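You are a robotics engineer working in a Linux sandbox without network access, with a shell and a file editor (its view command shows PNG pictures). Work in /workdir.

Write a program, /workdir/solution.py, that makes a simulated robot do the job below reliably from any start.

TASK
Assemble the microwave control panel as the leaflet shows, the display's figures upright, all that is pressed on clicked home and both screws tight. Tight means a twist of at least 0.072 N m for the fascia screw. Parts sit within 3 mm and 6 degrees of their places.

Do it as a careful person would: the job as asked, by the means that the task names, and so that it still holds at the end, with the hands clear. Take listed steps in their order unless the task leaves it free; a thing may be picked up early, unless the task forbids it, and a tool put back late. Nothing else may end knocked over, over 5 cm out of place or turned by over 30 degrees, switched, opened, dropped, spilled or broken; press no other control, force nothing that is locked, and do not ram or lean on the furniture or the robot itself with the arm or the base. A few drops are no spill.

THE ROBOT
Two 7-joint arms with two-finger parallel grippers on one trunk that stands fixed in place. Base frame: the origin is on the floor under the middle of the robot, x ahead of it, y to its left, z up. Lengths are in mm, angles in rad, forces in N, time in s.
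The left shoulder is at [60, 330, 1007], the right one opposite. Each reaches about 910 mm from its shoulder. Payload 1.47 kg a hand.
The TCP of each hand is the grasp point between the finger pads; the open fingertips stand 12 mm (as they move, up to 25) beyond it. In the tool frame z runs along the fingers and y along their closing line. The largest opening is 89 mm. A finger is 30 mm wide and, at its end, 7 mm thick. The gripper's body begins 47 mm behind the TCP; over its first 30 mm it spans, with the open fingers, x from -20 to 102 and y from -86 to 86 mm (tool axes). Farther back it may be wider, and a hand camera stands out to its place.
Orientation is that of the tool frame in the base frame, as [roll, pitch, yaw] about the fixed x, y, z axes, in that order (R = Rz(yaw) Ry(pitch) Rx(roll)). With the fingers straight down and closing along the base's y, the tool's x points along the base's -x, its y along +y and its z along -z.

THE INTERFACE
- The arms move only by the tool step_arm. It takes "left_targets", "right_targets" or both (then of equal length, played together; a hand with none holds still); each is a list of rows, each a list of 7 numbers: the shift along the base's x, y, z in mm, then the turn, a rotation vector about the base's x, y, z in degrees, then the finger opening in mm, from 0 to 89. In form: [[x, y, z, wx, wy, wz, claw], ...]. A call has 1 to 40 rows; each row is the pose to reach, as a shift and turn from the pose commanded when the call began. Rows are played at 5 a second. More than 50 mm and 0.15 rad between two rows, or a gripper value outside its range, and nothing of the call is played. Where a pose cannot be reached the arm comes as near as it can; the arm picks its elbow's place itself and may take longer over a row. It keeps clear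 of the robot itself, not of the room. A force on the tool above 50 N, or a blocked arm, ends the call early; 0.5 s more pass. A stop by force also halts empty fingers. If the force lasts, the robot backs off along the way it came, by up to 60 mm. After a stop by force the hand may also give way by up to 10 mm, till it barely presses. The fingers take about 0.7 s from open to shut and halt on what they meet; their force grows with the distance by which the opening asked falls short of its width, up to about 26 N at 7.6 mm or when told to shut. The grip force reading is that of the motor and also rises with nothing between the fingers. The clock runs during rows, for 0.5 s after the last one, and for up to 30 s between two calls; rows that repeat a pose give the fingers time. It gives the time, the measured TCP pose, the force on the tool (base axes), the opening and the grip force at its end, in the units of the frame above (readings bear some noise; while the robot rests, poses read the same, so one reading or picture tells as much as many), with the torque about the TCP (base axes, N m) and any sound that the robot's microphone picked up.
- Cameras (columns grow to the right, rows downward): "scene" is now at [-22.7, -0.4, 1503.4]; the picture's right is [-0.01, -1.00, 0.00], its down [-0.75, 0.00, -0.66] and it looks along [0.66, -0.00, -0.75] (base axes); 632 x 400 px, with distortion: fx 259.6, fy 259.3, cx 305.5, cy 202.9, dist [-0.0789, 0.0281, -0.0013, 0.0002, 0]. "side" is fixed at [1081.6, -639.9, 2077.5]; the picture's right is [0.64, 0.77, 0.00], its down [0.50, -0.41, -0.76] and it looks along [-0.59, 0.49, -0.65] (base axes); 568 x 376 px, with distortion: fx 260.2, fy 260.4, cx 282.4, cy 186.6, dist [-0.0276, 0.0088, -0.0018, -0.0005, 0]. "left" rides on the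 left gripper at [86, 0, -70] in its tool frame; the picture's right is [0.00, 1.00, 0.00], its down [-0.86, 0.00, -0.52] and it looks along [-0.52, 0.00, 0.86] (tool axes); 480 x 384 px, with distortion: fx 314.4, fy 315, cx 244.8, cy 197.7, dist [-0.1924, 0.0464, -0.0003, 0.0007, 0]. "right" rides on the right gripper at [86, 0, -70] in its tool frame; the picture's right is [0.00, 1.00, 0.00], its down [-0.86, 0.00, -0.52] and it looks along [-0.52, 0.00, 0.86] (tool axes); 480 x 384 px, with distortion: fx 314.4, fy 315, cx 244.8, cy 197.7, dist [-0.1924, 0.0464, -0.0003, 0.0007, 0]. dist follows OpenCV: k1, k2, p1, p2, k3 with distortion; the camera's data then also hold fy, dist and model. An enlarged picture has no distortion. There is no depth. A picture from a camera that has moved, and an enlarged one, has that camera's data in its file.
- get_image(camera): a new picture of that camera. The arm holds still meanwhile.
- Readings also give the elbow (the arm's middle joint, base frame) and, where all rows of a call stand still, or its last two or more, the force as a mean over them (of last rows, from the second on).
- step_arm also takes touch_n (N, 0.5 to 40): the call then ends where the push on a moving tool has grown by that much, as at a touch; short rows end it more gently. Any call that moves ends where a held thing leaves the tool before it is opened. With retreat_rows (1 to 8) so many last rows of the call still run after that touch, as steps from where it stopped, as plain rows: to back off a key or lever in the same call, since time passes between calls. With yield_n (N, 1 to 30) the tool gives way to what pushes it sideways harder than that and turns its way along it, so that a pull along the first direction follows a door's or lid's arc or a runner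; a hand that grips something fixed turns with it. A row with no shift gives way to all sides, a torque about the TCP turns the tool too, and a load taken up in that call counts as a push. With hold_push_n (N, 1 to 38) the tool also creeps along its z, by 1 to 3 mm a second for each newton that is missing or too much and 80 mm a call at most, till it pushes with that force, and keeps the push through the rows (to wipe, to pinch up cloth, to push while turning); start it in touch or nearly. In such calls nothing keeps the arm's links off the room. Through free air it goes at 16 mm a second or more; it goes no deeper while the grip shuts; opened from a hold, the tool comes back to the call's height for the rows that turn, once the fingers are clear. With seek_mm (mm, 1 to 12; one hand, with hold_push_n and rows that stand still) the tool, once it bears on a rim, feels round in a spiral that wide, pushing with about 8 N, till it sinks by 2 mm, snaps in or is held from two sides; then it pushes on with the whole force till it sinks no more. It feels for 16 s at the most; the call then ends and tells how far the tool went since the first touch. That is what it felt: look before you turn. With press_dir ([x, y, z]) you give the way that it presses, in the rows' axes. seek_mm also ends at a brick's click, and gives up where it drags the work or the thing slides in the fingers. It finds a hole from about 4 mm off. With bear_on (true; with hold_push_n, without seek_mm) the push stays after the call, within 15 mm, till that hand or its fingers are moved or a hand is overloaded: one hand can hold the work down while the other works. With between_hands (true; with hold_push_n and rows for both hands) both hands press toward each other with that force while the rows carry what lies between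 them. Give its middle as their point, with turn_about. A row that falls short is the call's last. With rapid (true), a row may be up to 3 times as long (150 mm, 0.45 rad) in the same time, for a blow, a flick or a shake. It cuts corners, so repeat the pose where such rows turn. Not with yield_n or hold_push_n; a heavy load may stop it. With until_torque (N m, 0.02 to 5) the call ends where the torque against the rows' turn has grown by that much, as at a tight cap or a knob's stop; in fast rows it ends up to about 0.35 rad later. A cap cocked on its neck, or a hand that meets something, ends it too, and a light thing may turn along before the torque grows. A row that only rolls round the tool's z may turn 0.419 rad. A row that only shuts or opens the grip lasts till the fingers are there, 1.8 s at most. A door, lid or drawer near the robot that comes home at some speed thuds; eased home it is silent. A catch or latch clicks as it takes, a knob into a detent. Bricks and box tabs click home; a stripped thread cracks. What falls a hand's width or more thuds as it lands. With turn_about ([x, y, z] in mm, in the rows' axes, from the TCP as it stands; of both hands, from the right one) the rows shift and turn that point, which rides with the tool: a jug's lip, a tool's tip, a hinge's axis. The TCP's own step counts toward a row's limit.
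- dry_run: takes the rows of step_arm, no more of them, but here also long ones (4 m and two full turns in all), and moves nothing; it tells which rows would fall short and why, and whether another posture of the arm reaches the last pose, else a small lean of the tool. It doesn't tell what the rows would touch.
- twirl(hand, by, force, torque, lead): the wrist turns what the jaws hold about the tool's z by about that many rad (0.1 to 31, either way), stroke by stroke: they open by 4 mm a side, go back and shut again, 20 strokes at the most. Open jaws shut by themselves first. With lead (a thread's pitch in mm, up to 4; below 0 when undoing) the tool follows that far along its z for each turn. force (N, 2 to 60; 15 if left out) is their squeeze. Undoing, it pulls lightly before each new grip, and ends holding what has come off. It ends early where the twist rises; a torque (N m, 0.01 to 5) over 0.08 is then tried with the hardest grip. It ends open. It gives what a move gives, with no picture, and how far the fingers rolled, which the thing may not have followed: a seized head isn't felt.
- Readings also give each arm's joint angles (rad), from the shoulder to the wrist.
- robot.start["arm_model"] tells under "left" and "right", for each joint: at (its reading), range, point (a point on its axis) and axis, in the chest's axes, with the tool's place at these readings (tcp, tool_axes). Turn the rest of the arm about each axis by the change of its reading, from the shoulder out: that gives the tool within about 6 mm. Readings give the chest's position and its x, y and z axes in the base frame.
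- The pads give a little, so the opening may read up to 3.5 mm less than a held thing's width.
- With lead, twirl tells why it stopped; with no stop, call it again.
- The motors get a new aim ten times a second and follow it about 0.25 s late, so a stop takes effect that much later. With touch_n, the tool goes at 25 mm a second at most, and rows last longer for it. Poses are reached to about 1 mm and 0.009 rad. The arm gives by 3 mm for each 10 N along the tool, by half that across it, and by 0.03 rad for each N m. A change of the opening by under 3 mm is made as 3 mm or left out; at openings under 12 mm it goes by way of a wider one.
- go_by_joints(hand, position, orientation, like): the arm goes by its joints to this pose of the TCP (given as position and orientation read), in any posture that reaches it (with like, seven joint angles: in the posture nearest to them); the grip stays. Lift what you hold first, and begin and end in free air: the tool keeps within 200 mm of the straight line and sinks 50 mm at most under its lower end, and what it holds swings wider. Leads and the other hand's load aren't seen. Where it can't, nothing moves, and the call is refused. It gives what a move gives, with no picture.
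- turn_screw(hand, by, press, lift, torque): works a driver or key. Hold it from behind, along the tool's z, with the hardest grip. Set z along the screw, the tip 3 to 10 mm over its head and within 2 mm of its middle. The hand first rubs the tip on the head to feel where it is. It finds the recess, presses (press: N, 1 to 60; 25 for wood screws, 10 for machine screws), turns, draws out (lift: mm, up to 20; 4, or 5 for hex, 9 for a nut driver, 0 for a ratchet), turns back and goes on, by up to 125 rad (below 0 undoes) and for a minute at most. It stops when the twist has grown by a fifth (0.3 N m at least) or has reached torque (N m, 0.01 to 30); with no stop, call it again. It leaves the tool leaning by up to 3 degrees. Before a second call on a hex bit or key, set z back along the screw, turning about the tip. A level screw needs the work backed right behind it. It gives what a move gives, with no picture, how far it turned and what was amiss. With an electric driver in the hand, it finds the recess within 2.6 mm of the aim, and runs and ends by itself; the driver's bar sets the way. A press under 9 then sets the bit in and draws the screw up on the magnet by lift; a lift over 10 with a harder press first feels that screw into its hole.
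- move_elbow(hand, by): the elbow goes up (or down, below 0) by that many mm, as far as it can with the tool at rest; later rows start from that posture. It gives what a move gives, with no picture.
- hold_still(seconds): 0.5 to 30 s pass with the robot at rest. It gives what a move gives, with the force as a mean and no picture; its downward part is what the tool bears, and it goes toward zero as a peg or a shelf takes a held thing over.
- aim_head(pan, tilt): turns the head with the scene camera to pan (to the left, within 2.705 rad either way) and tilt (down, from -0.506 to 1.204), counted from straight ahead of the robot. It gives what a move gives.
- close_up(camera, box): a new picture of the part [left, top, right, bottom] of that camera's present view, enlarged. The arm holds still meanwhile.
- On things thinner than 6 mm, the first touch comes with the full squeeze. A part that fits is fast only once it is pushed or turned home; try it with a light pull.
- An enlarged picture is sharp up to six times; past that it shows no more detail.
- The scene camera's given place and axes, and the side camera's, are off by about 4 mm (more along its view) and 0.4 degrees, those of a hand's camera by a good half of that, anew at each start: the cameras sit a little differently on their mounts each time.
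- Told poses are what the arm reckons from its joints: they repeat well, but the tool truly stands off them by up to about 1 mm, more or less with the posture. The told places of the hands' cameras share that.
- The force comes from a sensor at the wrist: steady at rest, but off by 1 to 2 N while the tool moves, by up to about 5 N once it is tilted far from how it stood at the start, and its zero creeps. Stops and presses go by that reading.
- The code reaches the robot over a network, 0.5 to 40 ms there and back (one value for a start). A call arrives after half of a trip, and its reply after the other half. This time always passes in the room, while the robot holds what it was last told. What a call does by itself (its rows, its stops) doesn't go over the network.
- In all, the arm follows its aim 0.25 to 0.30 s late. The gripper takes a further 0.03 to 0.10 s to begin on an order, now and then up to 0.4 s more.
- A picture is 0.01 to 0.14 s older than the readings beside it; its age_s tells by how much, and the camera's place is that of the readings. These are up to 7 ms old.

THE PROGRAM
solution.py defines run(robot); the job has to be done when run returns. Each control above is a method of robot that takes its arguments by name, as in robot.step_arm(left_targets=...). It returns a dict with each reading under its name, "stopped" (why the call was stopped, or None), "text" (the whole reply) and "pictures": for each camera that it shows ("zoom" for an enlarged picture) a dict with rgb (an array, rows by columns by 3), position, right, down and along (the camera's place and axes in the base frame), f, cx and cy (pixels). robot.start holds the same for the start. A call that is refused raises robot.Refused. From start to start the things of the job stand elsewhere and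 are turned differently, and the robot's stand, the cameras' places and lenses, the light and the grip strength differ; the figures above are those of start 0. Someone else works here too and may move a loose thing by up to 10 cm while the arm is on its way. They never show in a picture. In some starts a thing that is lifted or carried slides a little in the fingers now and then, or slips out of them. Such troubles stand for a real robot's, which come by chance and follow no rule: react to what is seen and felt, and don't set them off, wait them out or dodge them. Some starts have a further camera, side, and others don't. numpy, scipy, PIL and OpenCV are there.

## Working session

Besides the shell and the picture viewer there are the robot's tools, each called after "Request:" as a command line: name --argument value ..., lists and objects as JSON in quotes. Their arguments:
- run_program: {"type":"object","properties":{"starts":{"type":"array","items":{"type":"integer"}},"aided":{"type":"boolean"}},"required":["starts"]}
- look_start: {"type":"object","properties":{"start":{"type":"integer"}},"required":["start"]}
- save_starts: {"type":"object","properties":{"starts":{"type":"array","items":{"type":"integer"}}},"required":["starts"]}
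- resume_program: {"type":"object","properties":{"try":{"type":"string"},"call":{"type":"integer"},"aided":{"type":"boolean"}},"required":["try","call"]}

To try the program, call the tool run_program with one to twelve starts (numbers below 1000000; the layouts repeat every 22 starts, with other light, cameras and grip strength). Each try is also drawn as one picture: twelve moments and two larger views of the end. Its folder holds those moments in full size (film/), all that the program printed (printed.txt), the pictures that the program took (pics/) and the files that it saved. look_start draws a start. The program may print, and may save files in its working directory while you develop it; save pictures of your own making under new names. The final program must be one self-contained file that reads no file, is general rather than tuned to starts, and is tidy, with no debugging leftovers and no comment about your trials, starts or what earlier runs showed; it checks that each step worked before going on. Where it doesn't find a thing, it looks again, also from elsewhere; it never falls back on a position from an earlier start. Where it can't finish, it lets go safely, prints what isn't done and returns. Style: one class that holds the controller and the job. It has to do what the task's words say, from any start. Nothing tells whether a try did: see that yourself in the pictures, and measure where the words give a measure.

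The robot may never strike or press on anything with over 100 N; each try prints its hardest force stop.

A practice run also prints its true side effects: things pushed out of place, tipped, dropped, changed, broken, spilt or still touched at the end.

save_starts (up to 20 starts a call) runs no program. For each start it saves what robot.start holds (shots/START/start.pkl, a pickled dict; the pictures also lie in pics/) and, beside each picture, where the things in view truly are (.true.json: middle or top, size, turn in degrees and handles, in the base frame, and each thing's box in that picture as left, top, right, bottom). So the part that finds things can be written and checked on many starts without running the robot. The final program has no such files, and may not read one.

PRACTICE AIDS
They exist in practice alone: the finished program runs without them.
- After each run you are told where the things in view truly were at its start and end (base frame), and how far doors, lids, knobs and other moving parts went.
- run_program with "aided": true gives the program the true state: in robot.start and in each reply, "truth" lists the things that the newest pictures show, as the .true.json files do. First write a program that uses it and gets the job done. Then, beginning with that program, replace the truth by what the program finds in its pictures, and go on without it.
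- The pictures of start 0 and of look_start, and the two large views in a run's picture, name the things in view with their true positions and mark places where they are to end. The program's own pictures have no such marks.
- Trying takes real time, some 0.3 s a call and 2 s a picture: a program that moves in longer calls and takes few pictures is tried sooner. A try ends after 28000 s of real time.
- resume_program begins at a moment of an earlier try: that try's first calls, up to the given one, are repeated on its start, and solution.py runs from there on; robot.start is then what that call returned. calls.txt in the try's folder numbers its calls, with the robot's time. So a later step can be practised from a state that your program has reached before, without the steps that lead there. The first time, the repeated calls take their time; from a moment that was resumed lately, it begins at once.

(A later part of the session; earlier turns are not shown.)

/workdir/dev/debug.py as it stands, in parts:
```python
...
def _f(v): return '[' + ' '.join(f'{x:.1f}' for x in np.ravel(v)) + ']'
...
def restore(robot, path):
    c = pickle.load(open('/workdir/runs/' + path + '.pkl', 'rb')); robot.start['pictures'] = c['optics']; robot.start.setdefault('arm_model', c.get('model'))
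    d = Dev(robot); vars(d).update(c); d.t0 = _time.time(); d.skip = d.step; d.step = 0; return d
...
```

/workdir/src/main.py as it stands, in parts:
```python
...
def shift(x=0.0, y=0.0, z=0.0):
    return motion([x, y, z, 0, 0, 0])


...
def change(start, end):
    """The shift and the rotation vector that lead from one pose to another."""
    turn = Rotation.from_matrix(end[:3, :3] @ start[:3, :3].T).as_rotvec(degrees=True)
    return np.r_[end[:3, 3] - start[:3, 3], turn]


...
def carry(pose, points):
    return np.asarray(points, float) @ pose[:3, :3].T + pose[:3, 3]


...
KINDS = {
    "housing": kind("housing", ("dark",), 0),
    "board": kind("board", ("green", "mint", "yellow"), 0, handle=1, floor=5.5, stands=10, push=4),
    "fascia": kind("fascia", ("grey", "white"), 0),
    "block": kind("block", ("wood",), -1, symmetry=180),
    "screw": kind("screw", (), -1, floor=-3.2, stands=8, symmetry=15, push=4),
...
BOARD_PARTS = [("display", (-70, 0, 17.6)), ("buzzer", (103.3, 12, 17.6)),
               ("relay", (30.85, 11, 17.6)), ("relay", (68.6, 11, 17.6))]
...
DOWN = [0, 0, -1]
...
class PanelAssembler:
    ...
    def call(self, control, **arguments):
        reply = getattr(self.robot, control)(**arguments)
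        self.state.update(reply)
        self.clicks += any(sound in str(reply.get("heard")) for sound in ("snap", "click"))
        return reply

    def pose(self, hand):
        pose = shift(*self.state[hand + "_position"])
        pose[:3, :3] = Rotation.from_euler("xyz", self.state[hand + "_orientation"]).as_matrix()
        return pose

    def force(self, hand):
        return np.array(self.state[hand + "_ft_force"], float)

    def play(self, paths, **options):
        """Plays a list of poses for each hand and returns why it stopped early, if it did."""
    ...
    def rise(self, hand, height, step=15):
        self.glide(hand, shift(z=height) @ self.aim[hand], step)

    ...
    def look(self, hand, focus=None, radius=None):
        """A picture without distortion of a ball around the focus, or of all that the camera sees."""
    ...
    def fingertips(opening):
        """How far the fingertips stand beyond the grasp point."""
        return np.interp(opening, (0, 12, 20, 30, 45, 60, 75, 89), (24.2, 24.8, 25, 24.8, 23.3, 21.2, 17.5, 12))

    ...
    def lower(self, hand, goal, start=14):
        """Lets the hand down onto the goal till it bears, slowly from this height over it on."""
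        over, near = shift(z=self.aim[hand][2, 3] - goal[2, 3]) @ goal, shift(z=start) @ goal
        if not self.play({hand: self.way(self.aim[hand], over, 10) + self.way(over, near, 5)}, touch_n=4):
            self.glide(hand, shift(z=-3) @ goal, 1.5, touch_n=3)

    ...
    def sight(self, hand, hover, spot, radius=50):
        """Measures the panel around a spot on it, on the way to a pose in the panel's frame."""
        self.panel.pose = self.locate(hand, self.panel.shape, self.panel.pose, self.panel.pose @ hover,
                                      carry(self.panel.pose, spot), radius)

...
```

```bash
cd /workdir && sed -n 420,900p src/main.py
```

```text
            return camera, points, across, np.zeros(0), np.zeros(0)
        pixel = norm(points - camera[:3, 3], axis=1).mean() / view.f
        window = max(window, 2.5 * pixel)
        step = max(0.6 * pixel, 0.08)
        reach = np.arange(-int(window / step) - 2, int(window / step) + 3) * step
        probes = points[:, None] + reach[:, None] * across[:, None]
        profile = sum(self.sample(view.image, self.project(view, camera, probes + side * along[:, None]))
                      for side in (-0.4, 0, 0.4)) / 3
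        slope = norm(profile[:, 2:] - profile[:, :-2], axis=2) / (2 * step) * max(pixel, 0.15)
        before, here, after = slope[:, :-2], slope[:, 1:-1], slope[:, 2:]
        peaks = here * ((here >= before) & (here > after))
        index = np.argmax(np.sqrt(peaks) * np.exp(-0.7 * (reach[2:-2] / window) ** 2), 1)
        before, here, after, peaks = (values[np.arange(len(index)), index] for values in (before, here, after, peaks))
        fraction = np.clip(0.5 * (before - after) / np.minimum(before - 2 * here + after, -1e-6), -1, 1)
        return camera, points, across, reach[2:-2][index] + step * fraction, np.clip((peaks - 1) / 3, 0, 1)

    def fit(self, shape, pose, views, slack=FLAT, lens=None, pivot=np.eye(4)):
        """Refines a pose on the pictures' edges, and the camera's own errors if a lens is given.

        Slack tells how far the pose may stray along and about the pivot's axes. Returns the pose and
        the share of the edges that were found, in the free direction where that share is least.
        """
        spread = np.r_[slack, LENS_SLACK * (lens is not None), [0.15 * (len(views) > 1)] * 3 * len(views)]
        state = np.concatenate([np.zeros(13)] + [view.jolt for view in views])
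        for window in (2.5, 1.6, 1, 0.7, 0.7):
            rows, gaps, clear = [], [], []
            for index, view in enumerate(views):
                jolt = slice(13 + 3 * index, 16 + 3 * index)
                view = SimpleNamespace(**vars(view))
                view.camera = view.camera @ motion(state[6:12]) @ shift(*state[jolt])
                view.f *= 1 + state[12]
                trial = pose @ pivot @ motion(state[:6]) @ inv(pivot)
                camera, points, across, gap, strength = self.edges(view, shape, trial, window)
                local, normal = carry(inv(camera), points), across @ camera[:3, :3]
                points, across = carry(inv(pivot), points), across @ pivot[:3, :3]
                row = np.zeros((len(points), len(state)))
                row[:, :13] = np.c_[across, np.radians(np.cross(points, across)), -normal,
                                    -np.radians(np.cross(local, normal)), (normal * local)[:, :2].sum(1)]
                row[:, jolt] = -normal
                rows.append(row), gaps.append(gap), clear.append(strength)
            rows, gaps, clear = np.vstack(rows), np.concatenate(gaps), np.concatenate(clear)
            if len(gaps) < 12:
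                return pose, 0.0
            gaps, scaled = gaps + rows @ state, rows * spread
            for _ in range(3):
                weight = 6 * clear / (1 + ((gaps - rows @ state) / (0.45 * window)) ** 2) ** 2
                normal = scaled.T * weight
                state = spread * np.linalg.solve(normal @ scaled + np.eye(len(state)), normal @ gaps)
        if lens is not None:
            lens += state[6:13]
        angles = np.arange(8 if slack[1] >= slack[0] else 1) * np.pi / 8
        ways = (rows[:, :2] @ [np.cos(angles), np.sin(angles)]) ** 2
        found = clear * (abs(gaps - rows @ state) < 0.45)
        return pose @ pivot @ motion(state[:6]) @ inv(pivot), float((found @ ways / (ways.sum(0) + 1)).min())

    def match(self, shape, pose, views, span=8, twist=0, slack=FLAT):
        return self.fit(shape, self.search(shape, pose, views, span, twist), views, slack)

    def chart(self, view, height):
        """Names the colour of each cell of a map of the table, seen at this height above it."""
        pixels = self.project(view, view.camera, np.dstack([MAP, np.full(MAP.shape[:2], TABLE + height)]))
        seen = self.sample(np.ones(view.image.shape[:2], np.float32), pixels) > 0.99
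        tone = np.log(self.sample(view.image, pixels) + 4) @ TONE
        tone -= np.median(tone[seen & (abs(MAP - (690, 20)) < (190, 460)).all(2)], 0)
        bare = (seen & (norm(tone, axis=2) < 0.1)).astype(np.float32)[..., None]
        blurred = cv2.blur(np.dstack([tone * bare, bare]), (41, 41))
        tone -= blurred[..., :3] / (blurred[..., 3:] + 0.02)
        samples = np.array([entry[1:] for entry in PALETTE]) * (0.3, 1, 1)
        nearest = (2 * tone @ samples.T - (samples ** 2).sum(1)).argmax(2)
        return np.where(seen, np.array([entry[0] for entry in PALETTE])[nearest], "")

    def candidates(self, view, shape, colours, count):
        """Poses where a patch of the part's size and colours lies on the table, likeliest first."""
        _, _, length, width, _, height = shape[0]
        names = self.chart(view, 0.75 * height)
        inside, ground = np.isin(names, colours).astype(np.float32), (names == "table").astype(np.float32)
        size = int(length / 2 + 12)
        cells = 2.0 * np.stack(np.mgrid[-size:size + 1, -size:size + 1], -1)
        yaws = np.arange(-180, 0, min(10, 450 / length)) if width else [-90]
        scores = []
        for yaw in yaws:
            local = cells @ spin(z=yaw)[:2, :2]
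            outside = (abs(local) - (length, width)).max(2) if width else norm(local, axis=2) - length
            core, rim = outside < -1, (outside > 2 + 0.15 * height) & (outside < 7 + 0.15 * height)
            scores.append(cv2.filter2D(inside, -1, core / core.sum())
                          * cv2.filter2D(0.5 * (1 - inside + ground), -1, rim / rim.sum()))
        best, poses = np.max(scores, 0), []
        while len(poses) < count and best.max() > 0.3:
            cell = np.unravel_index(best.argmax(), best.shape)
            yaw = yaws[np.argmax([score[cell] for score in scores])]
            poses.append(shift(*MAP[cell], TABLE) @ spin(z=yaw))
            best[norm(MAP - MAP[cell], axis=2) < length + 10] = 0
        return poses

    def is_upright(self, view, pose):
        """Whether the display's figures read along u: the two noughts hold more ink than the 12."""
        cells = np.dstack([*np.mgrid[-22:22.1:0.5, -8:8.1:0.5], np.full((89, 33), SHAPES["display"][0][5])])
        colour = self.sample(view.image, self.project(view, view.camera, carry(pose, cells)))
        green = colour[..., 1] - colour[..., 0]
        ink = np.maximum(green - np.percentile(green, 55), 0).sum(1)
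        return ink[47:].sum() / (ink[:42].sum() + 1e-6)

    # Finding

    def find(self, part):
        """Looks for a part from one lookout after another, and maps the free room around it."""
        _, _, length, width, _, height = part.shape[0]
        for hand, x, y in sorted(LOOKOUTS[:3], key=lambda spot: abs(spot[2] - 300 * part.side)) + LOOKOUTS[3:]:
            self.travel(hand, self.facing(hand, np.array([x, y, TABLE]), 480, spin(y=-36) @ spin(x=180)))
            if hand not in self.held:
                self.grip(hand, 89)
            overview = self.look(hand)
            guesses = self.candidates(overview, part.shape, part.colours, 6)
            for guess in [guess for guess in guesses if part is self.panel or not self.on_panel(guess)][:3]:
                guess = shift(z=part.stands) @ guess
                if length > 100:
                    views = [self.look(hand, carry(guess, (u * length, 0, height)), 62) for u in (-0.8, 0, 0.8)]
                    pose, quality = max((self.match(part.shape, guess @ spin(z=turn), views, 22, 3, (20, 20, 4, 0, 0, 20))
                                         for turn in (0, 180)), key=lambda result: result[1])
                    pose[2, 3] = guess[2, 3]
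                else:
                    views = [self.look(hand, carry(guess, (0, 0, height / 2)), 25 + 0.9 * length)]
                    pose, quality = self.match(part.shape, guess, views, 11, min(45, 400 / length) * bool(width),
                                               (20, 20, 0, 0, 0, 20))
                if quality < 0.45:
                    continue
                if part.name == "display":
                    ratio = self.is_upright(views[0], pose)
                    if 0.93 < ratio < 1.07:
                        continue
                    pose = pose @ spin(z=180 * (ratio < 1))
                part.pose, part.room, part.view = pose, self.room(overview, part.shape, pose), views[0]
                return part
        raise RuntimeError(f"the {part.name} is nowhere to be seen")

    def find_screw(self):
        """Finds the block, and a screw that stands in it."""
        block, screw, found = self.find(new_part("block")), new_part("screw"), []
        block.view.blockers.append((block.shape, block.pose))
        for u in BLOCK_HOLES:
            pose = block.pose @ shift(u, 0, screw.stands)
            found.append((self.match(screw.shape, pose, [block.view], 1, 0, (1, 1, 0, 0, 0, 0))[1], u))
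        u = max(found)[1]
        screw.pose, screw.room = block.pose @ shift(u, 0, screw.stands), block.room
        screw.support = placed(block.shape, -u, 0, -screw.stands)
        return screw

    def on_panel(self, pose):
        return (abs(carry(inv(self.panel.pose), pose[:3, 3])[:2]) < (176, 36)).all()

    def room(self, view, shape, pose):
        """How far each cell of the map is from anything but bare table and this part."""
        _, _, length, width, _, height = shape[0]
        local = (MAP - pose[:2, 3]) @ pose[:2, :2]
        outside = (abs(local) - (length, width)).max(2) if width else norm(local, axis=2) - length
        free = (self.chart(view, 12) == "table") | (outside < 3 + 0.3 * height)
        return 2 * cv2.distanceTransform(cv2.medianBlur(free.astype(np.uint8), 3), cv2.DIST_L2, 5)

    def locate(self, hand, shape, pose, hover, focus, radius, slack=FLAT):
        """Measures a thing from two sides on the way to the hovering pose."""
        self.swing(hand, hover @ spin(z=np.copysign(70, self.twist(hand, hover))))
        views = [self.look(hand, focus, radius)]
        if self.glide(hand, hover):
            raise RuntimeError("the hand did not get to its place")
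        views.append(self.look(hand, focus, radius))
        pose, quality = self.match(shape, pose, views, 8, 3 * bool(shape[0][3]), slack)
        if quality < 0.4:
            raise RuntimeError("it is not where it was seen")
        return pose

    def calibrate(self, hand):
        """Learns how the hand's camera sits by looking at the housing's end from many sides."""
        side, views = SIDE[hand], []
        focus = carry(self.panel.pose, (-145 * side, 0, 25))
        for yaw, lean, distance in ((-90, (0, 0), 125), (0, (0, -25), 135), (0, (25 * side, 0), 135),
                                    (90, (0, 0), 125), (70, (0, 0), 230), (-70, (0, 0), 230)):
            self.travel(hand, shift(*focus) @ spin(*lean) @ spin(z=yaw) @ spin(x=180) @ shift(z=-distance))
            views.append(self.look(hand, focus, 46))
        pose = self.search(self.panel.shape, self.panel.pose, views, 10, 3)
        for view in views:
            view.jolt = (pose - self.search(self.panel.shape, pose, [view], 7, 0))[:3, 3] @ view.camera[:3, :3]
        lens = self.lens[hand].copy()
        pose, quality = self.fit(self.panel.shape, pose, views, FLAT, lens)
        if quality < 0.62:
            raise RuntimeError(f"the {hand} camera's pictures of the housing do not agree")
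        self.lens[hand], self.panel.pose = lens, pose

    # Planning a grip

    @staticmethod
    def fingertips(opening):
        """How far the fingertips stand beyond the grasp point."""
        return np.interp(opening, (0, 12, 20, 30, 45, 60, 75, 89), (24.2, 24.8, 25, 24.8, 23.3, 21.2, 17.5, 12))

    def finger_points(self, span, play):
        """Points on the lower fingers, in the tool's frame, opened by this much on each side."""
        return np.array([(x * min(1, 0.87 + back / 45), end * (span / 2 + y * (play + (7 if back < 10 else 14))),
                          self.fingertips(span) - back)
                         for x in np.linspace(-15, 15, 9) for y in (0, 0.25, 0.5, 0.75, 1) for end in ENDS
                         for back in (0, 5, 10, 15, 21, 28, 36)])

    @staticmethod
    def clearance(shape, points):
        """The least distance from the points to the shape's blocks."""
        least = 50.0
        for u, v, length, width, low, high in shape:
            flat = points[:, :2] - (u, v)
            flat = abs(flat) - (length, width) if width else norm(flat, axis=1)[:, None] - length
            gaps = np.c_[flat, np.maximum(low - points[:, 2], points[:, 2] - high)]
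            least = min(least, (norm(np.maximum(gaps, 0), axis=1) + np.minimum(gaps.max(1), 0)).min())
        return least

    def grips(self, part):
        """All ways to hold a part, as (cost, tool's pose in the part's frame, width), cheapest first."""
        u, v, length, width, low, high = part.handle
        ways = []
        for turn, tilt, offset in product(range(0, 360, 90 if width else 15), range(0, 46, 4), (0, 4, 8)):
            span = 2 * (width if width and turn % 180 else length)
            height = part.floor + 13 * np.sin(np.radians(tilt))
            if height - offset * np.tan(np.radians(tilt)) < 0.6 * (high - low) - 2.2:
                tip = shift(u, v, low) @ spin(z=turn) @ shift(0, offset, height) @ spin(x=tilt)
                ways.append((0.15 * (tilt + offset), tip @ FINGERS_DOWN @ shift(z=-self.fingertips(span)), span))
        return sorted(ways, key=lambda way: way[0])

    def plan(self, part, goal):
        """The best hand and grip for taking the part to the goal, or None."""
        best, least = None, np.inf
        rest = [block for block in part.shape if block != part.handle] if part.name == "board" else []
        for (cost, grip, span), hand in product(self.grips(part), SIDE):
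            if cost >= least:
                break
            if not self.reachable(hand, goal @ grip):
                continue
            fingers = carry(grip, self.finger_points(span, 3))
            gap = min(self.clearance(rest, fingers),
                      self.clearance(self.panel.shape, carry(inv(self.panel.pose) @ goal, fingers)))
            cost += max(0, 2.5 - gap) ** 2 + abs(self.twist(hand, goal @ grip)) / 60
            if gap < 0 or cost >= least:
                continue
            for turn in range(0, 360, part.symmetry):
                tool = part.pose @ spin(z=turn) @ grip
                if self.reachable(hand, tool):
                    cells = (carry(tool, self.finger_points(span, 5))[:, :2] - MAP[0, 0]) / 2
                    room = self.sample(part.room, cells[None, :, ::-1])
                    total = cost + 40 * np.clip(1 - room / 6, 0, 1).mean() + abs(self.twist(hand, tool)) / 60
                    if total < least:
                        best, least = SimpleNamespace(hand=hand, grip=grip, span=span, turn=spin(z=turn)), total
        return best

    # Handling a part with one hand

    def pick(self, part, plan):
        hand = plan.hand
        self.park(OTHER[hand])
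        self.grip(hand, plan.span + 10)
        hover = shift(z=45) @ part.pose @ plan.turn @ plan.grip
        part.pose = self.locate(hand, part.shape + part.support, part.pose, hover, carry(part.pose, (0, 0, 12)),
                                22 + 0.7 * part.shape[0][2]) @ plan.turn
        goal = part.pose @ plan.grip
        above = shift(z=40) @ goal
        if self.play({hand: self.way(self.aim[hand], above, 10) + self.way(above, goal, 5)}, touch_n=4):
            raise RuntimeError(f"the fingers met something over the {part.name}")
        if abs(self.grip(hand, 0) - plan.span) > 2.5:
            self.grip(hand, plan.span + 10)
            raise RuntimeError(f"the fingers did not get the {part.name}")
        part.in_hand, part.span = inv(self.pose(hand)) @ part.pose, plan.span
        part.in_hand[1, 3] = inv(plan.grip)[1, 3]
        self.held[hand] = part
        self.measure_held(hand)
        self.rise(hand, 45)

    def measure_held(self, hand):
        """Measures how the part sits in the fingers, which leave it free only along their pads."""
        part = self.held[hand]
        _, _, size, _, _, height = part.shape[0]
        view = self.look(hand, carry(self.pose(hand) @ part.in_hand, (0, 0, height / 2)), 14 + 0.8 * size)
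        view.blockers.pop()
        pose, quality = self.fit(part.shape, view.tool @ part.in_hand, [view], (2, 0.3, 0.5, 0.3, 2, 0.5),
                                 pivot=inv(part.in_hand) @ shift(z=18))
        if quality < 0.3:
            raise RuntimeError(f"the {part.name} does not sit right in the fingers")
        part.in_hand = inv(view.tool) @ pose

    def release(self, hand):
        self.grip(hand, self.held.pop(hand).span + 6)
        self.rise(hand, 36)

    def lower(self, hand, goal, start=14):
        """Lets the hand down onto the goal till it bears, slowly from this height over it on."""
        over, near = shift(z=self.aim[hand][2, 3] - goal[2, 3]) @ goal, shift(z=start) @ goal
        if not self.play({hand: self.way(self.aim[hand], over, 10) + self.way(over, near, 5)}, touch_n=4):
            self.glide(hand, shift(z=-3) @ goal, 1.5, touch_n=3)

    def set_down(self, hand, place):
        goal = place @ inv(self.held[hand].in_hand)
        self.travel(hand, goal)
        self.lower(hand, goal)
        self.release(hand)

    def fetch(self, name, seat):
        """Picks a part up so that it can be fitted, by way of a nearer place if need be."""
        part = self.find_screw() if name == "screw" else self.find(new_part(name))
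        plan = self.plan(part, self.panel.pose @ shift(*seat))
        if plan:
            return self.pick(part, plan)
        cost = norm(MAP - (540, 0), axis=2) - 10 * np.minimum(part.room, 40)
        place = shift(*MAP[np.unravel_index(cost.argmin(), cost.shape)], TABLE) @ spin(z=-90)
        plan = None if part.stands else self.plan(part, place)
        if plan:
            self.pick(part, plan)
            self.set_down(plan.hand, place)
        raise RuntimeError(f"no hand reaches both the {name} and its seat")

    def sight(self, hand, hover, spot, radius=50):
        """Measures the panel around a spot on it, on the way to a pose in the panel's frame."""
        self.panel.pose = self.locate(hand, self.panel.shape, self.panel.pose, self.panel.pose @ hover,
                                      carry(self.panel.pose, spot), radius)

    # Handling the fascia between both hands

    def approach_end(self, hand, fascia):
        """Measures an end of the fascia and of its seat, and brings the shut hand down beside the former."""
        side, seat = SIDE[hand], shift(*FASCIA_SEAT)
        for roll, lean in sorted(product(range(8, 37, 2), (20, 28, 36)), key=lambda pair: pair[0] + 2 * pair[1]):
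            grip = (shift(-179 * side, 0, 13) @ spin(x=roll) @ spin(y=-lean * side) @ FINGERS_DOWN
                    @ shift(0, -7 * side, -self.fingertips(0)))
            if all(self.stretch(hand, shift(z=height) @ pose @ grip) < REACH - 12
                   for pose in (fascia.pose, self.panel.pose @ seat) for height in (0, 65)):
                break
        else:
            raise RuntimeError("the fascia is out of reach")
        spot = (-140 * side, 0, 25)
        self.grip(hand, 0)
        self.sight(hand, shift(z=55) @ seat @ grip, spot)
        rest = self.locate(hand, fascia.shape, fascia.pose, shift(z=50) @ fascia.pose @ grip, carry(fascia.pose, spot), 50)
        if self.glide(hand, rest @ grip, 5, touch_n=4):
            raise RuntimeError("a hand met something beside the fascia")
        return SimpleNamespace(grip=grip, spot=spot, rest=rest, seat=self.panel.pose @ seat, free=self.force(hand))

    def haul(self, ends, place, height, step=15):
        """Moves the fascia to a height over its "rest" or its "seat", each hand by its own reckoning."""
        spans = {hand: (self.aim[hand] @ inv(end.grip), shift(z=height) @ getattr(end, place))
                 for hand, end in ends.items()}
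        count = max(len(self.way(*span, step)) for span in spans.values())
        if self.play({hand: [pose @ ends[hand].grip for pose in self.way(*span, step, count)]
                      for hand, span in spans.items()}):
            raise RuntimeError("the hands stopped with the fascia")

    def squeeze(self, ends):
        """The force with which the hands press on the fascia's ends."""
        return np.mean([-SIDE[hand] * (self.force(hand) - end.free) @ (self.aim[hand] @ inv(end.grip))[:3, 0]
                        for hand, end in ends.items()])

    def close_in(self, ends, distance):
        paths = {}
        for hand, end in ends.items():
            grip = shift(distance * SIDE[hand]) @ end.grip
            paths[hand], end.grip = self.way(self.aim[hand], self.aim[hand] @ inv(end.grip) @ grip, 50, 3), grip
        self.play(paths)

    def sink(self, ends, place, start):
        """Lets the fascia down from a height till it bears. Returns the height of its higher end."""
        self.haul(ends, place, start, 6)
        free, level = sum(self.force(hand)[2] for hand in ends), {hand: self.pose(hand)[2, 3] for hand in ends}
        for height in range(start - 4, -10, -4):
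            self.haul(ends, place, height)
            if sum(self.force(hand)[2] for hand in ends) - free > 10:
                break
        return start + max(self.pose(hand)[2, 3] - level[hand] for hand in ends)

    def align_fascia(self, ends, fascia):
        """Measures both ends of the carried fascia, and of the housing under them."""
        for hand, end in ends.items():
            pose = self.aim[hand] @ inv(end.grip)
            view = self.look(hand, carry(pose, end.spot), 62)
            pose, quality = self.match(fascia.shape, pose, [view], 6, 1, (3, 3, 0.4, 0.5, 0.2, 0.5))
            if quality < 0.4:
                raise RuntimeError("the fascia does not sit right between the hands")
            end.grip = inv(pose) @ self.aim[hand]
            view.blockers.append((fascia.shape, pose))
            under = end.seat @ inv(shift(*FASCIA_SEAT))
            under, quality = self.match(self.panel.shape, under, [view], 4, 0, (2, 2, 0, 0, 0, 0.1))
            if quality < 0.25:
                raise RuntimeError("the housing is not where it was seen")
            end.seat = under @ shift(*FASCIA_SEAT)

    # The steps

    def add(self, name, seat):
        self.panel.shape = self.panel.shape + placed(KINDS[name]["shape"], *seat)
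        if name in ("board", "fascia"):
            self.panel.colours += KINDS[name]["colours"]

    def survey(self):
        self.find(self.panel)
        for hand in ("right", "left"):
            self.calibrate(hand)

    def insert(self, name, seat):
        """Sets a part into its seat or onto its peg, feeling for it if it does not go in at once."""
        if not self.held:
            self.fetch(name, seat)
        (hand, part), = self.held.items()
        self.sight(hand, shift(*seat[:2], max(64, seat[2] + 25)) @ inv(part.in_hand), seat,
                   200 if name == "board" else 50)
        self.measure_held(hand)
        goal, clicks = self.panel.pose @ shift(*seat) @ inv(part.in_hand), self.clicks
        self.lower(hand, goal)
        for count in range(3):
            if count:
                self.play({hand: [self.aim[hand]] * 2}, hold_push_n=5, seek_mm=3, press_dir=DOWN)
            self.push(hand, part.push, yield_n=1)
            self.clicked = self.clicks > clicks
            if self.clicked or self.pose(hand)[2, 3] - goal[2, 3] < part.within:
                break
        else:
            raise RuntimeError(f"the {name} does not go into its seat")
        self.release(hand)
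        self.add(name, seat)
        self.last = hand, inv(part.in_hand)

    def press_home(self, name, seat):
        """Presses on the part that was set in last with shut fingers, unless it has clicked already."""
        if self.clicked:
            return
        (hand, grip), clicks = self.last, self.clicks
        axes = shift(*-grip[:3, 3]) @ grip
        corner = np.clip(130 * axes[2, 0], -13, 13)
        press = shift(*seat) @ shift(z=KINDS[name]["shape"][-1][5]) @ axes @ shift(corner, 0, -self.fingertips(0))
        self.grip(hand, 0)
        self.sight(hand, shift(z=35) @ press, seat)
        self.lower(hand, self.panel.pose @ press, 10)
        self.push(hand, 34)
        self.rise(hand, 20)
        if self.clicks == clicks:
            raise RuntimeError(f"the {name} did not click")

    def fit_fascia(self):
        """Takes the fascia by its ends between both shut hands and lowers it over the housing."""
        fascia = self.find(new_part("fascia"))
        self.park("right")
        ends = {hand: self.approach_end(hand, fascia) for hand in SIDE}
        closed = 0
        while self.squeeze(ends) < 14 and closed < 36:
            self.close_in(ends, 3)
            closed += 3
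        for hand, end in ends.items():
            end.grip = inv(end.rest) @ self.aim[hand]
        try:
            if self.squeeze(ends) < 14:
                raise RuntimeError("the hands did not get the fascia")
            self.haul(ends, "rest", 68)
            for _ in range(TRIES):
                self.haul(ends, "seat", 54)
                self.align_fascia(ends, fascia)
                if self.sink(ends, "seat", 32) < 3:
                    return self.add("fascia", FASCIA_SEAT)
            raise RuntimeError("the fascia does not go over the housing")
        except RuntimeError:
            self.haul(ends, "seat", 56)
            self.haul(ends, "rest", 68)
            self.sink(ends, "rest", 8)
            raise
        finally:
            self.close_in(ends, -closed)
            for hand in ends:
                self.rise(hand, 50)

    def twirl(self, hand, turns, lead=0.01, torque=TIGHT):
        """Turns the screw between the fingers. Returns whether the twist rose to the torque."""
        stopped = self.call("twirl", hand=hand, by=2 * np.pi * turns, force=15, lead=lead, torque=torque)["stopped"]
        self.aim[hand] = self.pose(hand)
        return "twist" in str(stopped)

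    def tighten(self, hand):
        """Turns a screw down with the fingertips, which follow its head to the fascia's face."""
        spot = (SCREW_SEATS[hand][0], 0, FASCIA_TOP)
        face = shift(*spot) @ FINGERS_DOWN @ shift(z=-self.fingertips(16))
        self.park(OTHER[hand])
        self.grip(hand, 17)
        self.sight(hand, shift(z=40) @ face, spot)
```

```bash
cd /workdir && sed -n 900,980p src/main.py; cat dev/debug.py; cat dev/b.sh dev/build.sh dev/sm.sh
```

```text
        self.sight(hand, shift(z=40) @ face, spot)
        self.lower(hand, self.panel.pose @ face, 6)
        self.rise(hand, 3)
        for _ in range(2):
            self.twirl(hand, 1.7, PITCH)
        for _ in range(5):
            self.glide(hand, shift(z=-6) @ self.aim[hand], 1.5, touch_n=3)
            if self.twirl(hand, 1.5):
                self.twirl(hand, 1.5, torque=1.5 * TIGHT)
                return self.rise(hand, 30)
        raise RuntimeError("the screw does not get tight")

    def read_legend(self):
        """The buttons' colours from left to right, as the bars on the fascia show them."""
        spot = (STEMS[2], 11.2, FASCIA_TOP)
        self.park("left")
        self.grip("right", 89)
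        focus = carry(self.panel.pose, spot)
        self.swing("right", self.facing("right", focus, 260, spin(y=-36) @ spin(x=180)))
        view = self.look("right", focus, 62)
        pose, quality = self.match(self.panel.shape, self.panel.pose, [view])
        if quality < 0.4:
            raise RuntimeError("the panel is not where it was seen")
        bars = carry(pose, [[(u + along, *spot[1:]) for along in range(-5, 6)] for u in STEMS])
        tones = np.log(self.sample(view.image, self.project(view, view.camera, bars)).mean(1) + 4) @ TONE
        hues = np.array([next(entry[2:] for entry in PALETTE if entry[0] == colour) for colour in BUTTONS])
        return [BUTTONS[index] for index in linear_sum_assignment(tones[:, 1:] @ hues.T, maximize=True)[1]]

    def steps(self):
        """The leaflet's steps in their order, as (what, action, its arguments)."""
        def pressed(name, seat):
            yield f"set the {name} on", self.insert, name, seat
            yield f"click the {name} home", self.press_home, name, seat

        yield "find the housing", self.survey
        yield "lay the board in", self.insert, "board", BOARD_SEAT
        for name, seat in BOARD_PARTS:
            yield from pressed(name, seat)
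        yield "fit the fascia", self.fit_fascia
        for side, seat in SCREW_SEATS.items():
            yield f"set the {side} screw in", self.insert, "screw", seat
        for side in SCREW_SEATS:
            yield f"tighten the {side} screw", self.tighten, side
        for colour, seat in zip(self.read_legend(), BUTTON_SEATS):
            yield from pressed(colour + " button", seat)
        for seat in KNOB_SEATS:
            yield from pressed("knob", seat)

    def recover(self):
        """Gets ready for another try: the hands up, and the panel found anew."""
        for hand in SIDE:
            self.swing(hand, self.aim[hand])
            if hand in self.held and self.state[hand + "_opening"] < 2:
                del self.held[hand]
        self.find(self.panel)
        for hand in SIDE:
            self.park(hand)

    def attempt(self, what, action, *arguments):
        for count in range(TRIES):
            try:
                if count:
                    self.recover()
                return action(*arguments)
            except (RuntimeError, self.robot.Refused) as error:
                print(f"Could not {what}: {error}.")
        raise RuntimeError(what)

    def run(self):
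        for step in self.steps():
            self.attempt(*step)
        for hand in SIDE:
            self.park(hand)


def run(robot):
    PanelAssembler(robot).run()


import pickle, traceback, time as _time
np.set_printoptions(precision=2, suppress=True, linewidth=200)
def _f(v): return '[' + ' '.join(f'{x:.1f}' for x in np.ravel(v)) + ']'
def _p(T): return f'{_f(T[:3, 3])}@{np.degrees(np.arctan2(T[1, 0], T[0, 0])):.1f}'
class Dev(PanelAssembler):
    def __init__(s, robot):
        s.file = open('log.txt', 'w'); s.n = 0; s.calls = CALLS0; s.depth = 0; s.truth = []; s.t0 = _time.time()
        super().__init__(robot)
    def log(s, *a): print(f"{s.calls:4d} {s.state['t']:6.1f}", *a, file=s.file, flush=True)
    def call(s, control, **k):
        r = super().call(control, **k)
        s.calls += 1
        if r.get('truth'): s.truth = r['truth']
        if r.get('heard'): s.log('      HEARD', r['heard'])
        if r.get('stopped') and 'changed by as much' not in r['stopped'] and 'twist at' not in r['stopped']: s.log('      STOP', control, r['stopped'][:200])
        if control == 'twirl': h = k['hand']; s.look(h, carry(s.pose(h), (0, 0, 25)), 14); s.log('      twirl', round(k['by'], 1), k['lead'], r.get('fingers rolled'), r.get('strokes'), bool(r.get('stopped')), _f(s.force(h)), _near(s, 'screw', s.pose(h))[18:])
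        return r
    def overlay(s, view, shape, pose):
        cam, P, N, g, c = s.edges(view, shape, pose, 0.7); im = np.clip(view.image[:, :, ::-1] * 1.3, 0, 255).astype(np.uint8).copy()
        for q, gi, ci in zip(s.project(view, cam, P), g, c): cv2.circle(im, tuple((q * 16).astype(int)), 16, (0, 255, 0) if abs(gi) < .35 and ci > .5 else (0, 0, 255) if ci > .5 else (255, 128, 0), -1, cv2.LINE_AA, 4)
        return im
    def fit(s, shape, pose, views, *a, **k):
        if traceback.extract_stack()[-2].name == 'match': return super().fit(shape, pose, views, *a, **k)
        return s.match(shape, pose, views, *a, fn=PanelAssembler.fit, **k)
    def match(s, shape, pose, views, *a, fn=PanelAssembler.match, **k):
        p, q = fn(s, shape, pose, views, *a, **k); s.n += 1
        who = traceback.extract_stack()[-2 - (fn is PanelAssembler.fit)].name
        s.log(f'    m{s.n:03d} {who} q={q:.2f}', _p(p), 'd', _f(change(pose, p)))
        cv2.imwrite(f'm{s.n:03d}.jpg', np.hstack([s.overlay(v, shape, p) for v in views[:3]]))
        if KEEP: pickle.dump((shape, pose, [SimpleNamespace(**{**vars(v), 'image': v.image.astype(np.float16)}) for v in views], a, k, s.truth), open(f'm{s.n:03d}.pkl', 'wb'))
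        return p, q
    def checkpoint(s, tag):
        pickle.dump({k: v for k, v in vars(s).items() if k not in ('robot', 'file', 'state') and not callable(v)} | {'model': s.robot.start['arm_model']}, open(f'cp{s.calls}.pkl', 'wb')); s.log('CHECKPOINT', tag)
def _wrap(name, show):
    def f(s, *a, **k):
        try: r = getattr(PanelAssembler, name)(s, *a, **k)
        except Exception as e:
            s.log('  FAIL', name, repr(e)[:200]); raise
        t = show(s, r, *a)
        if t is not None: s.log(' ', name, t)
        return r
    if hasattr(PanelAssembler, name): setattr(Dev, name, f)
def _tilt(T): return np.degrees(np.arccos(np.clip(-T[2, 2], -1, 1)))
def _truth(s, name):
    key = {'board': 'circuit board', 'block': 'block'}.get(name, name.split()[-1])
    return [t for t in s.truth if key in t['name']]
def _near(s, name, T):
    ts = _truth(s, name)
    if not ts: return ''
    t = min(ts, key=lambda t: norm(np.array(t['centre'][:2]) - T[:2, 3]))
    return f"TRUE {t['name']} {_f(t['centre'])}@{t['yaw']} tilt {t.get('tilt')} z {t.get('foot_top_z')}"
def _held(s, r, h):
    p = s.held[h]; T = s.pose(h) @ p.in_hand
    return f'{_p(T)} tilt {np.degrees(np.arccos(min(1, T[2, 2]))):.1f} {_near(s, p.name, T)}'
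_wrap('calibrate', lambda s, r, h: f'{h} {s.lens[h] * [1, 1, 1, 1, 1, 1, 100]} {_p(s.panel.pose)}')
_wrap('find', lambda s, r, *a: f'{r.name} {_p(r.pose)} {_near(s, r.name, r.pose)}')
_wrap('is_upright', lambda s, r, *a: r)
_wrap('read_legend', lambda s, r, *a: r)
_wrap('measure_held', _held)
_wrap('plan', lambda s, r, part, goal, *a: f'{r.hand} tilt {_tilt(r.grip):.0f} grip {_p(r.grip)} twist {s.twist(r.hand, part.pose @ r.turn @ r.grip):.0f}/{s.twist(r.hand, goal @ r.grip):.0f}' if r else 'NONE')
def _lower(s, r, h, goal, *a):
    s.goal = goal; return f'err {_f(change(goal, s.pose(h)))} F {_f(s.force(h))}'
_wrap('lower', _lower)
_wrap('push', lambda s, r, h, f, *a: f'{f} err {_f(change(s.goal, s.pose(h)))} F {_f(s.force(h))}')
_wrap('grip', lambda s, r, h, o: f"{r} {s.state[h + '_grip_force']}" if o == 0 else None)
_wrap('close_in', lambda s, r, e, d: f'{d:.1f} -> {s.squeeze(e):.1f}')
_wrap('haul', lambda s, r, e, p, h, *a: f"{p} {h} sq {s.squeeze(e):.1f} L {_f(s.force('left'))} R {_f(s.force('right'))}")
_wrap('sink', lambda s, r, *a: r)
_wrap('approach_end', lambda s, r, h, f: f'{h} tilt {_tilt(r.grip):.0f} rest {_p(r.rest)} seat {_p(r.seat)}')
def _attempt(s, what, action, *a):
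    s.step += 1
    if s.step <= s.skip: return
    if s.step > STOP: raise SystemExit
    s.log('STEP', s.step, what); r = PanelAssembler.attempt(s, what, action, *a); s.checkpoint(f'real {_time.time() - s.t0:.0f}'); return r
Dev.attempt = _attempt; Dev.step = 0; Dev.skip = 0
def restore(robot, path):
    c = pickle.load(open('/workdir/runs/' + path + '.pkl', 'rb')); robot.start['pictures'] = c['optics']; robot.start.setdefault('arm_model', c.get('model'))
    d = Dev(robot); vars(d).update(c); d.t0 = _time.time(); d.skip = d.step; d.step = 0; return d
KEEP = False; CALLS0 = 0; STOP = 99; RESUME = None
def run(robot):
    try: (restore(robot, RESUME) if RESUME else Dev(robot)).run()
    except SystemExit: pass
    except RuntimeError as e: print('GAVE UP', e)
#!/bin/bash
# usage: dev/b.sh "python statements"
echo -e "$1" > /tmp/x.py; /workdir/dev/build.sh /tmp/x.py
#!/bin/bash
cd /workdir; cat src/main.py dev/debug.py "$@" > solution.py; python3 -c "import ast;ast.parse(open('solution.py').read())"
#!/bin/bash
# short summary of a run's log
for d in "$@"; do echo "== $d $(tail -1 $d/log.txt | cut -c1-60)"
python3 - $d <<'PY'
import sys,re
out=[]
for l in open(sys.argv[1]+'/log.txt'):
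    t=l[12:].strip()
    if t.startswith('STEP'):
        w=t.split()
        if w[2]=='click': out[-1]+=' |top'
        else: out.append(l[:4]+' '+' '.join(x for x in w[2:] if x not in('the','set','on','in'))+':')
    elif not out: continue
    elif t.startswith('plan'): out[-1]+=' '+(t.split()[1][0]+t.split()[3] if 'NONE' not in t else 'NOPLAN')
    elif t.startswith('lower'): out[-1]+=' t'+t.split()[4]
    elif t.startswith('push'): out[-1]+=' p'+t.split()[5]
    elif t.startswith('HEARD'): out[-1]+=' '+t.split()[1].upper()
    elif t.startswith('STOP'): out[-1]+=' SEEK' if 'it sank' in t else ' STOP('+t[5:90]+')'
    elif t.startswith('FAIL'): out[-1]+=' FAIL('+t[5:90].replace('RuntimeError','')+')'
    elif t.startswith('sink'): out[-1]+=' sink %.1f'%float(t.split()[1])
    elif t.startswith('twirl'): w=t.split(); m=re.search(r'@(\S+) tilt',t); out[-1]+=f' {float(w[3]):.0f}/{w[4]}{"!" if w[5]=="True" else ""}@{m and m.group(1)[:-2]}'
    elif t.startswith('is_up'): out[-1]+=' ink'+t.split()[1][:4]
    elif t.startswith('read_legend'): out[-1]+=' '+''.join(x[1] for x in t[13:].split())
    elif re.match(r'm\d+ (locate|measure_held|align_fascia|find|read_legend) ',t):
        q=float(t.split()[2][2:]); out[-1]+=f' {t.split()[1][0]}{q:.2f}'.replace('0.','.')
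    elif t.startswith('grip') and float(t.split()[1])>20 and 'board' in out[-1]: out[-1]+=' G'+t.split()[2]
    elif t.startswith('measure_held'):
        m=re.search(r'TRUE.* tilt (\d+)',t)
        if m and int(m.group(1))>2: out[-1]+=f' TILT{m.group(1)}'
print('\n'.join(o[:-5] if o.endswith(' |top') else o for o in out))
PY
done
```

```bash
cd /workdir && ls runs | tail -20; tail -60 runs/042_start3/log.txt | cut -c1-330
```

```text
027_start30
028_start2
029_start2
030_start2
031_start2
032_start2
033_start2
034_start2
035_start2
036_start2
037_start2
038_start2
039_start2
040_start2
041_start0
041_start1
041_start3
041_start4
042_start3
042_start4
 126  177.1     m022 find q=0.97 [631.3 390.2 740.0]@-58.9 d [1.3 0.2 0.0 0.0 0.0 1.1]
 126  177.1   find relay [631.3 390.2 740.0]@-58.9 TRUE plug-in relay [633.0 391.0 748.0]@-59.0 tilt 0 z [740.0, 757.0]
 126  177.1   plan left tilt 0 grip [-0.0 0.0 28.0]@90.0 twist 25/29
 131  183.6     m023 locate q=0.98 [632.2 390.8 741.1]@-58.7 d [0.9 0.6 1.1 0.0 0.0 0.2]
 133  187.3   grip 20.1 23.8
 134  187.3     m024 measure_held q=0.95 [632.3 391.1 741.4]@-58.7 d [0.3 0.2 0.3 0.8 -1.2 0.0]
 134  187.3   measure_held [632.3 391.1 741.4]@-58.7 tilt 1.4 TRUE plug-in relay [633.0 390.0 749.0]@-59.0 tilt 1 z [740.0, 757.0]
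 140  194.2     m025 locate q=0.80 [610.8 51.9 741.9]@-90.2 d [0.4 0.3 -1.0 0.0 0.0 -0.4]
 141  194.2     m026 measure_held q=0.95 [622.3 20.8 806.7]@-89.8 d [0.2 0.0 0.1 0.0 -0.1 0.0]
 141  194.2   measure_held [622.3 20.8 806.7]@-89.8 tilt 0.4 TRUE plug-in relay [621.0 20.0 814.0]@-90.0 tilt 1 z [805.0, 822.0]
 143  199.9   lower err [-0.0 -0.2 1.4 0.3 -0.0 -0.2] F [-0.2 -0.2 0.3]
 145  205.1   push 8 err [-0.5 0.2 1.4 0.1 -0.2 -0.1] F [1.8 -1.6 1.3]
 147  207.5 CHECKPOINT real 183
 147  207.5 STEP 8 click the relay home
 148  208.7   grip 0.0 17.8
 153  214.6     m027 locate q=0.76 [610.4 51.9 742.1]@-90.0 d [-0.5 0.0 0.2 0.0 0.0 0.2]
 155  219.4   lower err [0.5 0.1 0.7 0.1 -0.1 -0.2] F [-0.2 -0.4 0.5]
 156  222.0       HEARD snap
 157  224.6   push 34 err [0.2 0.3 -0.6 0.1 -0.2 -0.2] F [0.5 0.5 2.3]
 158  225.6 CHECKPOINT real 203
 158  225.6 STEP 9 set the relay on
 163  230.8     m028 find q=0.96 [782.7 197.2 740.0]@-70.4 d [0.7 -0.8 0.0 0.0 0.0 -0.4]
 163  230.8   find relay [782.7 197.2 740.0]@-70.4 TRUE plug-in relay [783.0 197.0 748.0]@-71.0 tilt 0 z [740.0, 757.0]
 163  230.8   plan left tilt 8 grip [-0.0 -3.5 29.6]@90.0 twist 30/32
 168  238.9     m029 locate q=0.96 [782.5 197.3 740.9]@-70.3 d [-0.2 0.1 0.9 0.0 0.0 0.1]
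 170  242.6   grip 20.1 24.0
 171  242.6     m030 measure_held q=0.95 [782.4 197.2 741.0]@-70.3 d [-0.1 -0.0 0.1 0.2 -0.6 -0.0]
 171  242.6   measure_held [782.4 197.2 741.0]@-70.3 tilt 0.6 TRUE plug-in relay [783.0 197.0 749.0]@-71.0 tilt 1 z [740.0, 757.0]
 177  250.0     m031 locate q=0.80 [610.5 51.2 743.0]@-90.0 d [0.2 -0.7 0.9 0.0 0.0 0.1]
 178  250.0     m032 measure_held q=0.95 [621.5 -17.1 806.7]@-90.0 d [0.1 0.0 0.2 0.0 0.5 0.0]
 178  250.0   measure_held [621.5 -17.1 806.7]@-90.0 tilt 0.2 TRUE plug-in relay [622.0 -18.0 813.0]@-90.0 tilt 1 z [805.0, 822.0]
 180  255.7   lower err [-0.1 0.1 -0.2 -0.2 -0.1 -0.1] F [0.0 -0.3 0.2]
 182  260.9   push 8 err [-0.5 0.6 -0.1 -0.1 -0.1 0.0] F [2.0 -1.5 1.2]
 184  263.4 CHECKPOINT real 240
 184  263.4 STEP 10 click the relay home
 185  264.6   grip 0.0 19.1
 190  270.3     m033 locate q=0.77 [610.6 51.7 743.0]@-89.9 d [0.1 0.4 -0.0 0.0 0.0 0.0]
 192  275.4   lower err [0.3 0.1 -0.2 0.2 -0.1 0.1] F [0.2 -0.2 0.3]
 194  280.6   push 34 err [0.8 -0.2 -0.2 0.1 -0.1 0.1] F [0.5 -0.6 1.9]
 202  286.4     m034 <genexpr> q=0.81 [611.0 51.3 740.7]@-89.9 d [1.0 -0.7 0.7 0.0 0.0 0.6]
 202  286.4     m035 <genexpr> q=0.53 [611.0 51.2 740.5]@90.1 d [1.0 -0.8 0.5 0.0 0.0 0.6]
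 202  286.4   find housing [611.0 51.3 740.0]@-89.9 TRUE panel housing [611.0 50.0 759.0]@-90.0 tilt 0 z [740.0, 779.0]
 204  294.0   grip 0.0 17.4
 208  298.5     m036 locate q=0.79 [610.8 51.4 742.4]@-89.9 d [-0.2 0.0 2.4 0.0 0.0 0.0]
 210  303.1   lower err [-0.2 -0.2 0.4 0.0 -0.1 0.2] F [0.2 -0.1 0.3]
 212  308.3   push 34 err [-0.0 -0.6 0.3 -0.1 -0.1 0.2] F [0.1 -0.3 2.3]
 220  314.0     m037 <genexpr> q=0.80 [610.6 50.5 740.6]@-89.9 d [0.6 0.5 0.6 0.0 0.0 0.6]
 220  314.0     m038 <genexpr> q=0.55 [610.5 50.1 740.4]@90.1 d [0.5 0.1 0.4 0.0 0.0 0.6]
 220  314.0   find housing [610.6 50.5 740.0]@-89.9 TRUE panel housing [611.0 50.0 759.0]@-90.0 tilt 0 z [740.0, 779.0]
 222  321.5   grip 0.0 19.5
 226  327.5     m039 locate q=0.75 [611.1 51.5 742.4]@-90.0 d [0.5 0.9 2.4 0.0 0.0 -0.1]
 228  332.4   lower err [0.7 -0.1 0.5 -0.0 -0.1 0.1] F [0.1 0.0 0.2]
 230  337.6   push 34 err [0.3 -0.2 0.6 0.0 -0.1 0.1] F [0.1 -0.2 2.3]
 238  343.3     m040 <genexpr> q=0.78 [610.7 50.7 740.8]@-89.9 d [0.7 -1.3 0.8 0.0 0.0 0.6]
 238  343.3     m041 <genexpr> q=0.55 [610.6 50.3 740.6]@90.1 d [0.6 -1.7 0.6 0.0 0.0 0.6]
 238  343.3   find housing [610.7 50.7 740.0]@-89.9 TRUE panel housing [611.0 50.0 759.0]@-90.0 tilt 0 z [740.0, 779.0]
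 240  350.8   grip 0.0 19.5
 244  355.1     m042 locate q=0.74 [611.3 51.5 742.5]@-89.9 d [0.6 0.9 2.5 0.0 0.0 -0.0]
 246  359.9   lower err [0.2 -0.3 0.3 0.0 0.0 0.0] F [0.1 0.1 0.2]
 248  365.1   push 34 err [0.3 -0.1 0.3 0.0 0.0 0.0] F [0.0 0.1 2.2]
```

```bash
cd /workdir && cat > /tmp/e.py <<'EOF'
def run(robot):
    s = restore(robot, '042_start3/cp184')
    name, seat = 'relay', BOARD_PARTS[3][1]
    hand, grip = s.last
    axes = shift(*-grip[:3, 3]) @ grip
    corner = np.clip(130 * axes[2, 0], -13, 13)
    print('corner', corner, axes)
    press = shift(*seat) @ shift(z=KINDS[name]["shape"][-1][5]) @ axes @ shift(corner, 0, -s.fingertips(0))
    s.grip(hand, 0)
    s.sight(hand, shift(z=35) @ press, seat)
    s.lower(hand, s.panel.pose @ press, 10)
    goal = s.panel.pose @ press
    def show(tag):
        print(tag, _f(change(goal, s.pose(hand))), _f(s.force(hand)), s.state[hand + '_torque'], s.state.get('heard'), s.state.get('stopped'))
    show('touch')
    v = s.look(hand, carry(s.panel.pose, seat), 40); cv2.imwrite('a1.jpg', np.clip(v.image[:, :, ::-1] * 1.3, 0, 255))
    r = s.call('close_up', camera='scene', box=[270, 150, 375, 217]); cv2.imwrite('a2.jpg', r['pictures']['zoom']['rgb'][:, :, ::-1])
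    for f in (10, 20, 30, 34, 38, 38):
        s.play({hand: [s.aim[hand]] * 10}, hold_push_n=f, press_dir=DOWN); show(f)
    v = s.look(hand, carry(s.panel.pose, seat), 40); cv2.imwrite('a3.jpg', np.clip(v.image[:, :, ::-1] * 1.3, 0, 255))
    s.play({hand: [s.aim[hand]] * 10}, hold_push_n=2, press_dir=DOWN); show(2)
    s.rise(hand, 30)
    v = s.look(hand, carry(s.panel.pose, seat), 40); cv2.imwrite('a4.jpg', np.clip(v.image[:, :, ::-1] * 1.3, 0, 255))
    for t in s.truth:
        if 'relay' in t['name'] or 'board' in t['name'] or 'buzz' in t['name']: print(t)
EOF
dev/build.sh /tmp/e.py
```

```text
(no output)
```

Request:
resume_program --try "042_start3" --call 184 --aided true

```text
start 3: the program ran to its end; ended at 294 s after 20 calls; force stops 0; side effects: none; picture: runs/043_start3/film.png
truly, at the start (base frame, mm): panel housing middle [611.0, 50.0, 759.0], turned -90.0 degrees; panel circuit board middle [749.0, 17.0, 768.0], turned -89.0 degrees; panel fascia middle [832.0, -16.0, 755.0], turned -86.0 degrees; display module middle [643.0, 307.0, 751.0], turned -116.0 degrees; plug-in relay middle [783.0, 197.0, 748.0], turned -71.0 degrees; plug-in relay middle [633.0, 391.0, 748.0], turned -59.0 degrees; buzzer middle [715.0, 407.0, 747.0], turned -118.0 degrees; blue panel button middle [575.0, -203.0, 746.0], turned -80.0 degrees; yellow panel button middle [542.0, -155.0, 746.0], turned -72.0 degrees; white panel button middle [525.0, -214.0, 746.0], turned -115.0 degrees; red panel button middle [693.0, -98.0, 746.0], turned -67.0 degrees; green panel button middle [559.0, -250.0, 746.0], turned -73.0 degrees; panel knob middle [730.0, 234.0, 748.0], turned -76.0 degrees; panel knob middle [858.0, 368.0, 748.0],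 turned -123.0 degrees; fascia screw middle [734.0, -177.0, 757.0], turned -82.0 degrees; fascia screw middle [738.0, -212.0, 757.0], turned -82.0 degrees
truly, at the end (base frame, mm): panel housing middle [611.0, 50.0, 759.0], turned -90.0 degrees; panel circuit board middle [611.0, 50.0, 774.0], turned -90.0 degrees; panel fascia middle [832.0, -16.0, 755.0], turned -86.0 degrees; display module middle [612.0, 120.0, 770.0], turned -90.0 degrees; plug-in relay middle [622.0, -18.0, 768.0], turned -90.0 degrees; plug-in relay middle [622.0, 20.0, 767.0], turned -90.0 degrees; buzzer middle [623.0, -53.0, 765.0], turned -103.0 degrees; blue panel button middle [575.0, -203.0, 746.0], turned -80.0 degrees; yellow panel button middle [542.0, -155.0, 746.0], turned -72.0 degrees; white panel button middle [525.0, -214.0, 746.0], turned -115.0 degrees; red panel button middle [693.0, -98.0, 746.0], turned -67.0 degrees; panel knob middle [730.0, 234.0, 748.0], turned -76.0 degrees; panel knob middle [858.0, 368.0, 748.0], turned -123.0 degrees; fascia screw middle [734.0, -177.0, 757.0], turned -82.0 degrees; fascia screw middle [738.0, -212.0, 757.0], turned -82.0 degrees; board rest middle [749.0, 17.0, 745.0], turned -89.0 degrees
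corner 13.0 [[ 0.    1.   -0.    0.  ]
 [ 0.99 -0.    0.14  0.  ]
 [ 0.14 -0.   -0.99  0.  ]
 [ 0.    0.    0.    1.  ]]
touch [0.5 0.1 -0.4 0.1 -0.1 0.0] [-0.7 0.2 2.6] [0.01, 0.02, -0.01] None None
[ WARN:0@223.748] global loadsave.cpp:1063 imwrite_ Unsupported depth image for selected encoder is fallbacked to CV_8U.
10 [1.4 -0.5 -0.6 0.1 -0.1 0.0] [-2.8 2.6 10.2] [0.08, 0.18, -0.02] None None
20 [2.7 -0.5 -0.8 -0.1 -0.2 -0.1] [-5.3 4.0 20.1] [0.14, 0.35, -0.06] None None
30 [3.0 -0.5 -0.9 -0.2 -0.1 -0.1] [-10.3 7.2 30.1] [0.21, 0.59, -0.1] None None
34 [3.2 -0.6 -1.0 -0.2 -0.1 -0.1] [-12.2 8.4 34.2] [0.24, 0.7, -0.09] None None
38 [3.3 -0.9 -1.4 -0.2 -0.1 -0.2] [-14.5 9.8 38.7] [0.3, 0.79, -0.11] None None
38 [3.5 -1.0 -1.4 -0.2 -0.1 -0.2] [-14.5 9.9 38.5] [0.28, 0.79, -0.1] None None
2 [0.2 -0.3 -0.4 0.1 -0.0 0.0] [1.1 -0.9 2.8] [-0.01, 0.0, 0.01] None None
{'name': 'panel circuit board', 'centre': [611.0, 50.0, 774.0], 'size': [292.0, 44.0, 36.0], 'yaw': -90.0, 'tilt': 0, 'foot_top_z': [756.0, 791.0]}
{'name': 'plug-in relay', 'centre': [622.0, -18.0, 768.0], 'size': [20.0, 14.0, 17.0], 'yaw': -90.0, 'tilt': 0, 'foot_top_z': [759.0, 776.0]}
{'name': 'plug-in relay', 'centre': [622.0, 20.0, 767.0], 'size': [20.0, 14.0, 17.0], 'yaw': -90.0, 'tilt': 0, 'foot_top_z': [758.0, 775.0]}
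{'name': 'buzzer', 'centre': [623.0, -53.0, 765.0], 'size': [14.0, 14.0, 14.0], 'yaw': -103.0, 'tilt': 0, 'foot_top_z': [758.0, 772.0]}
```

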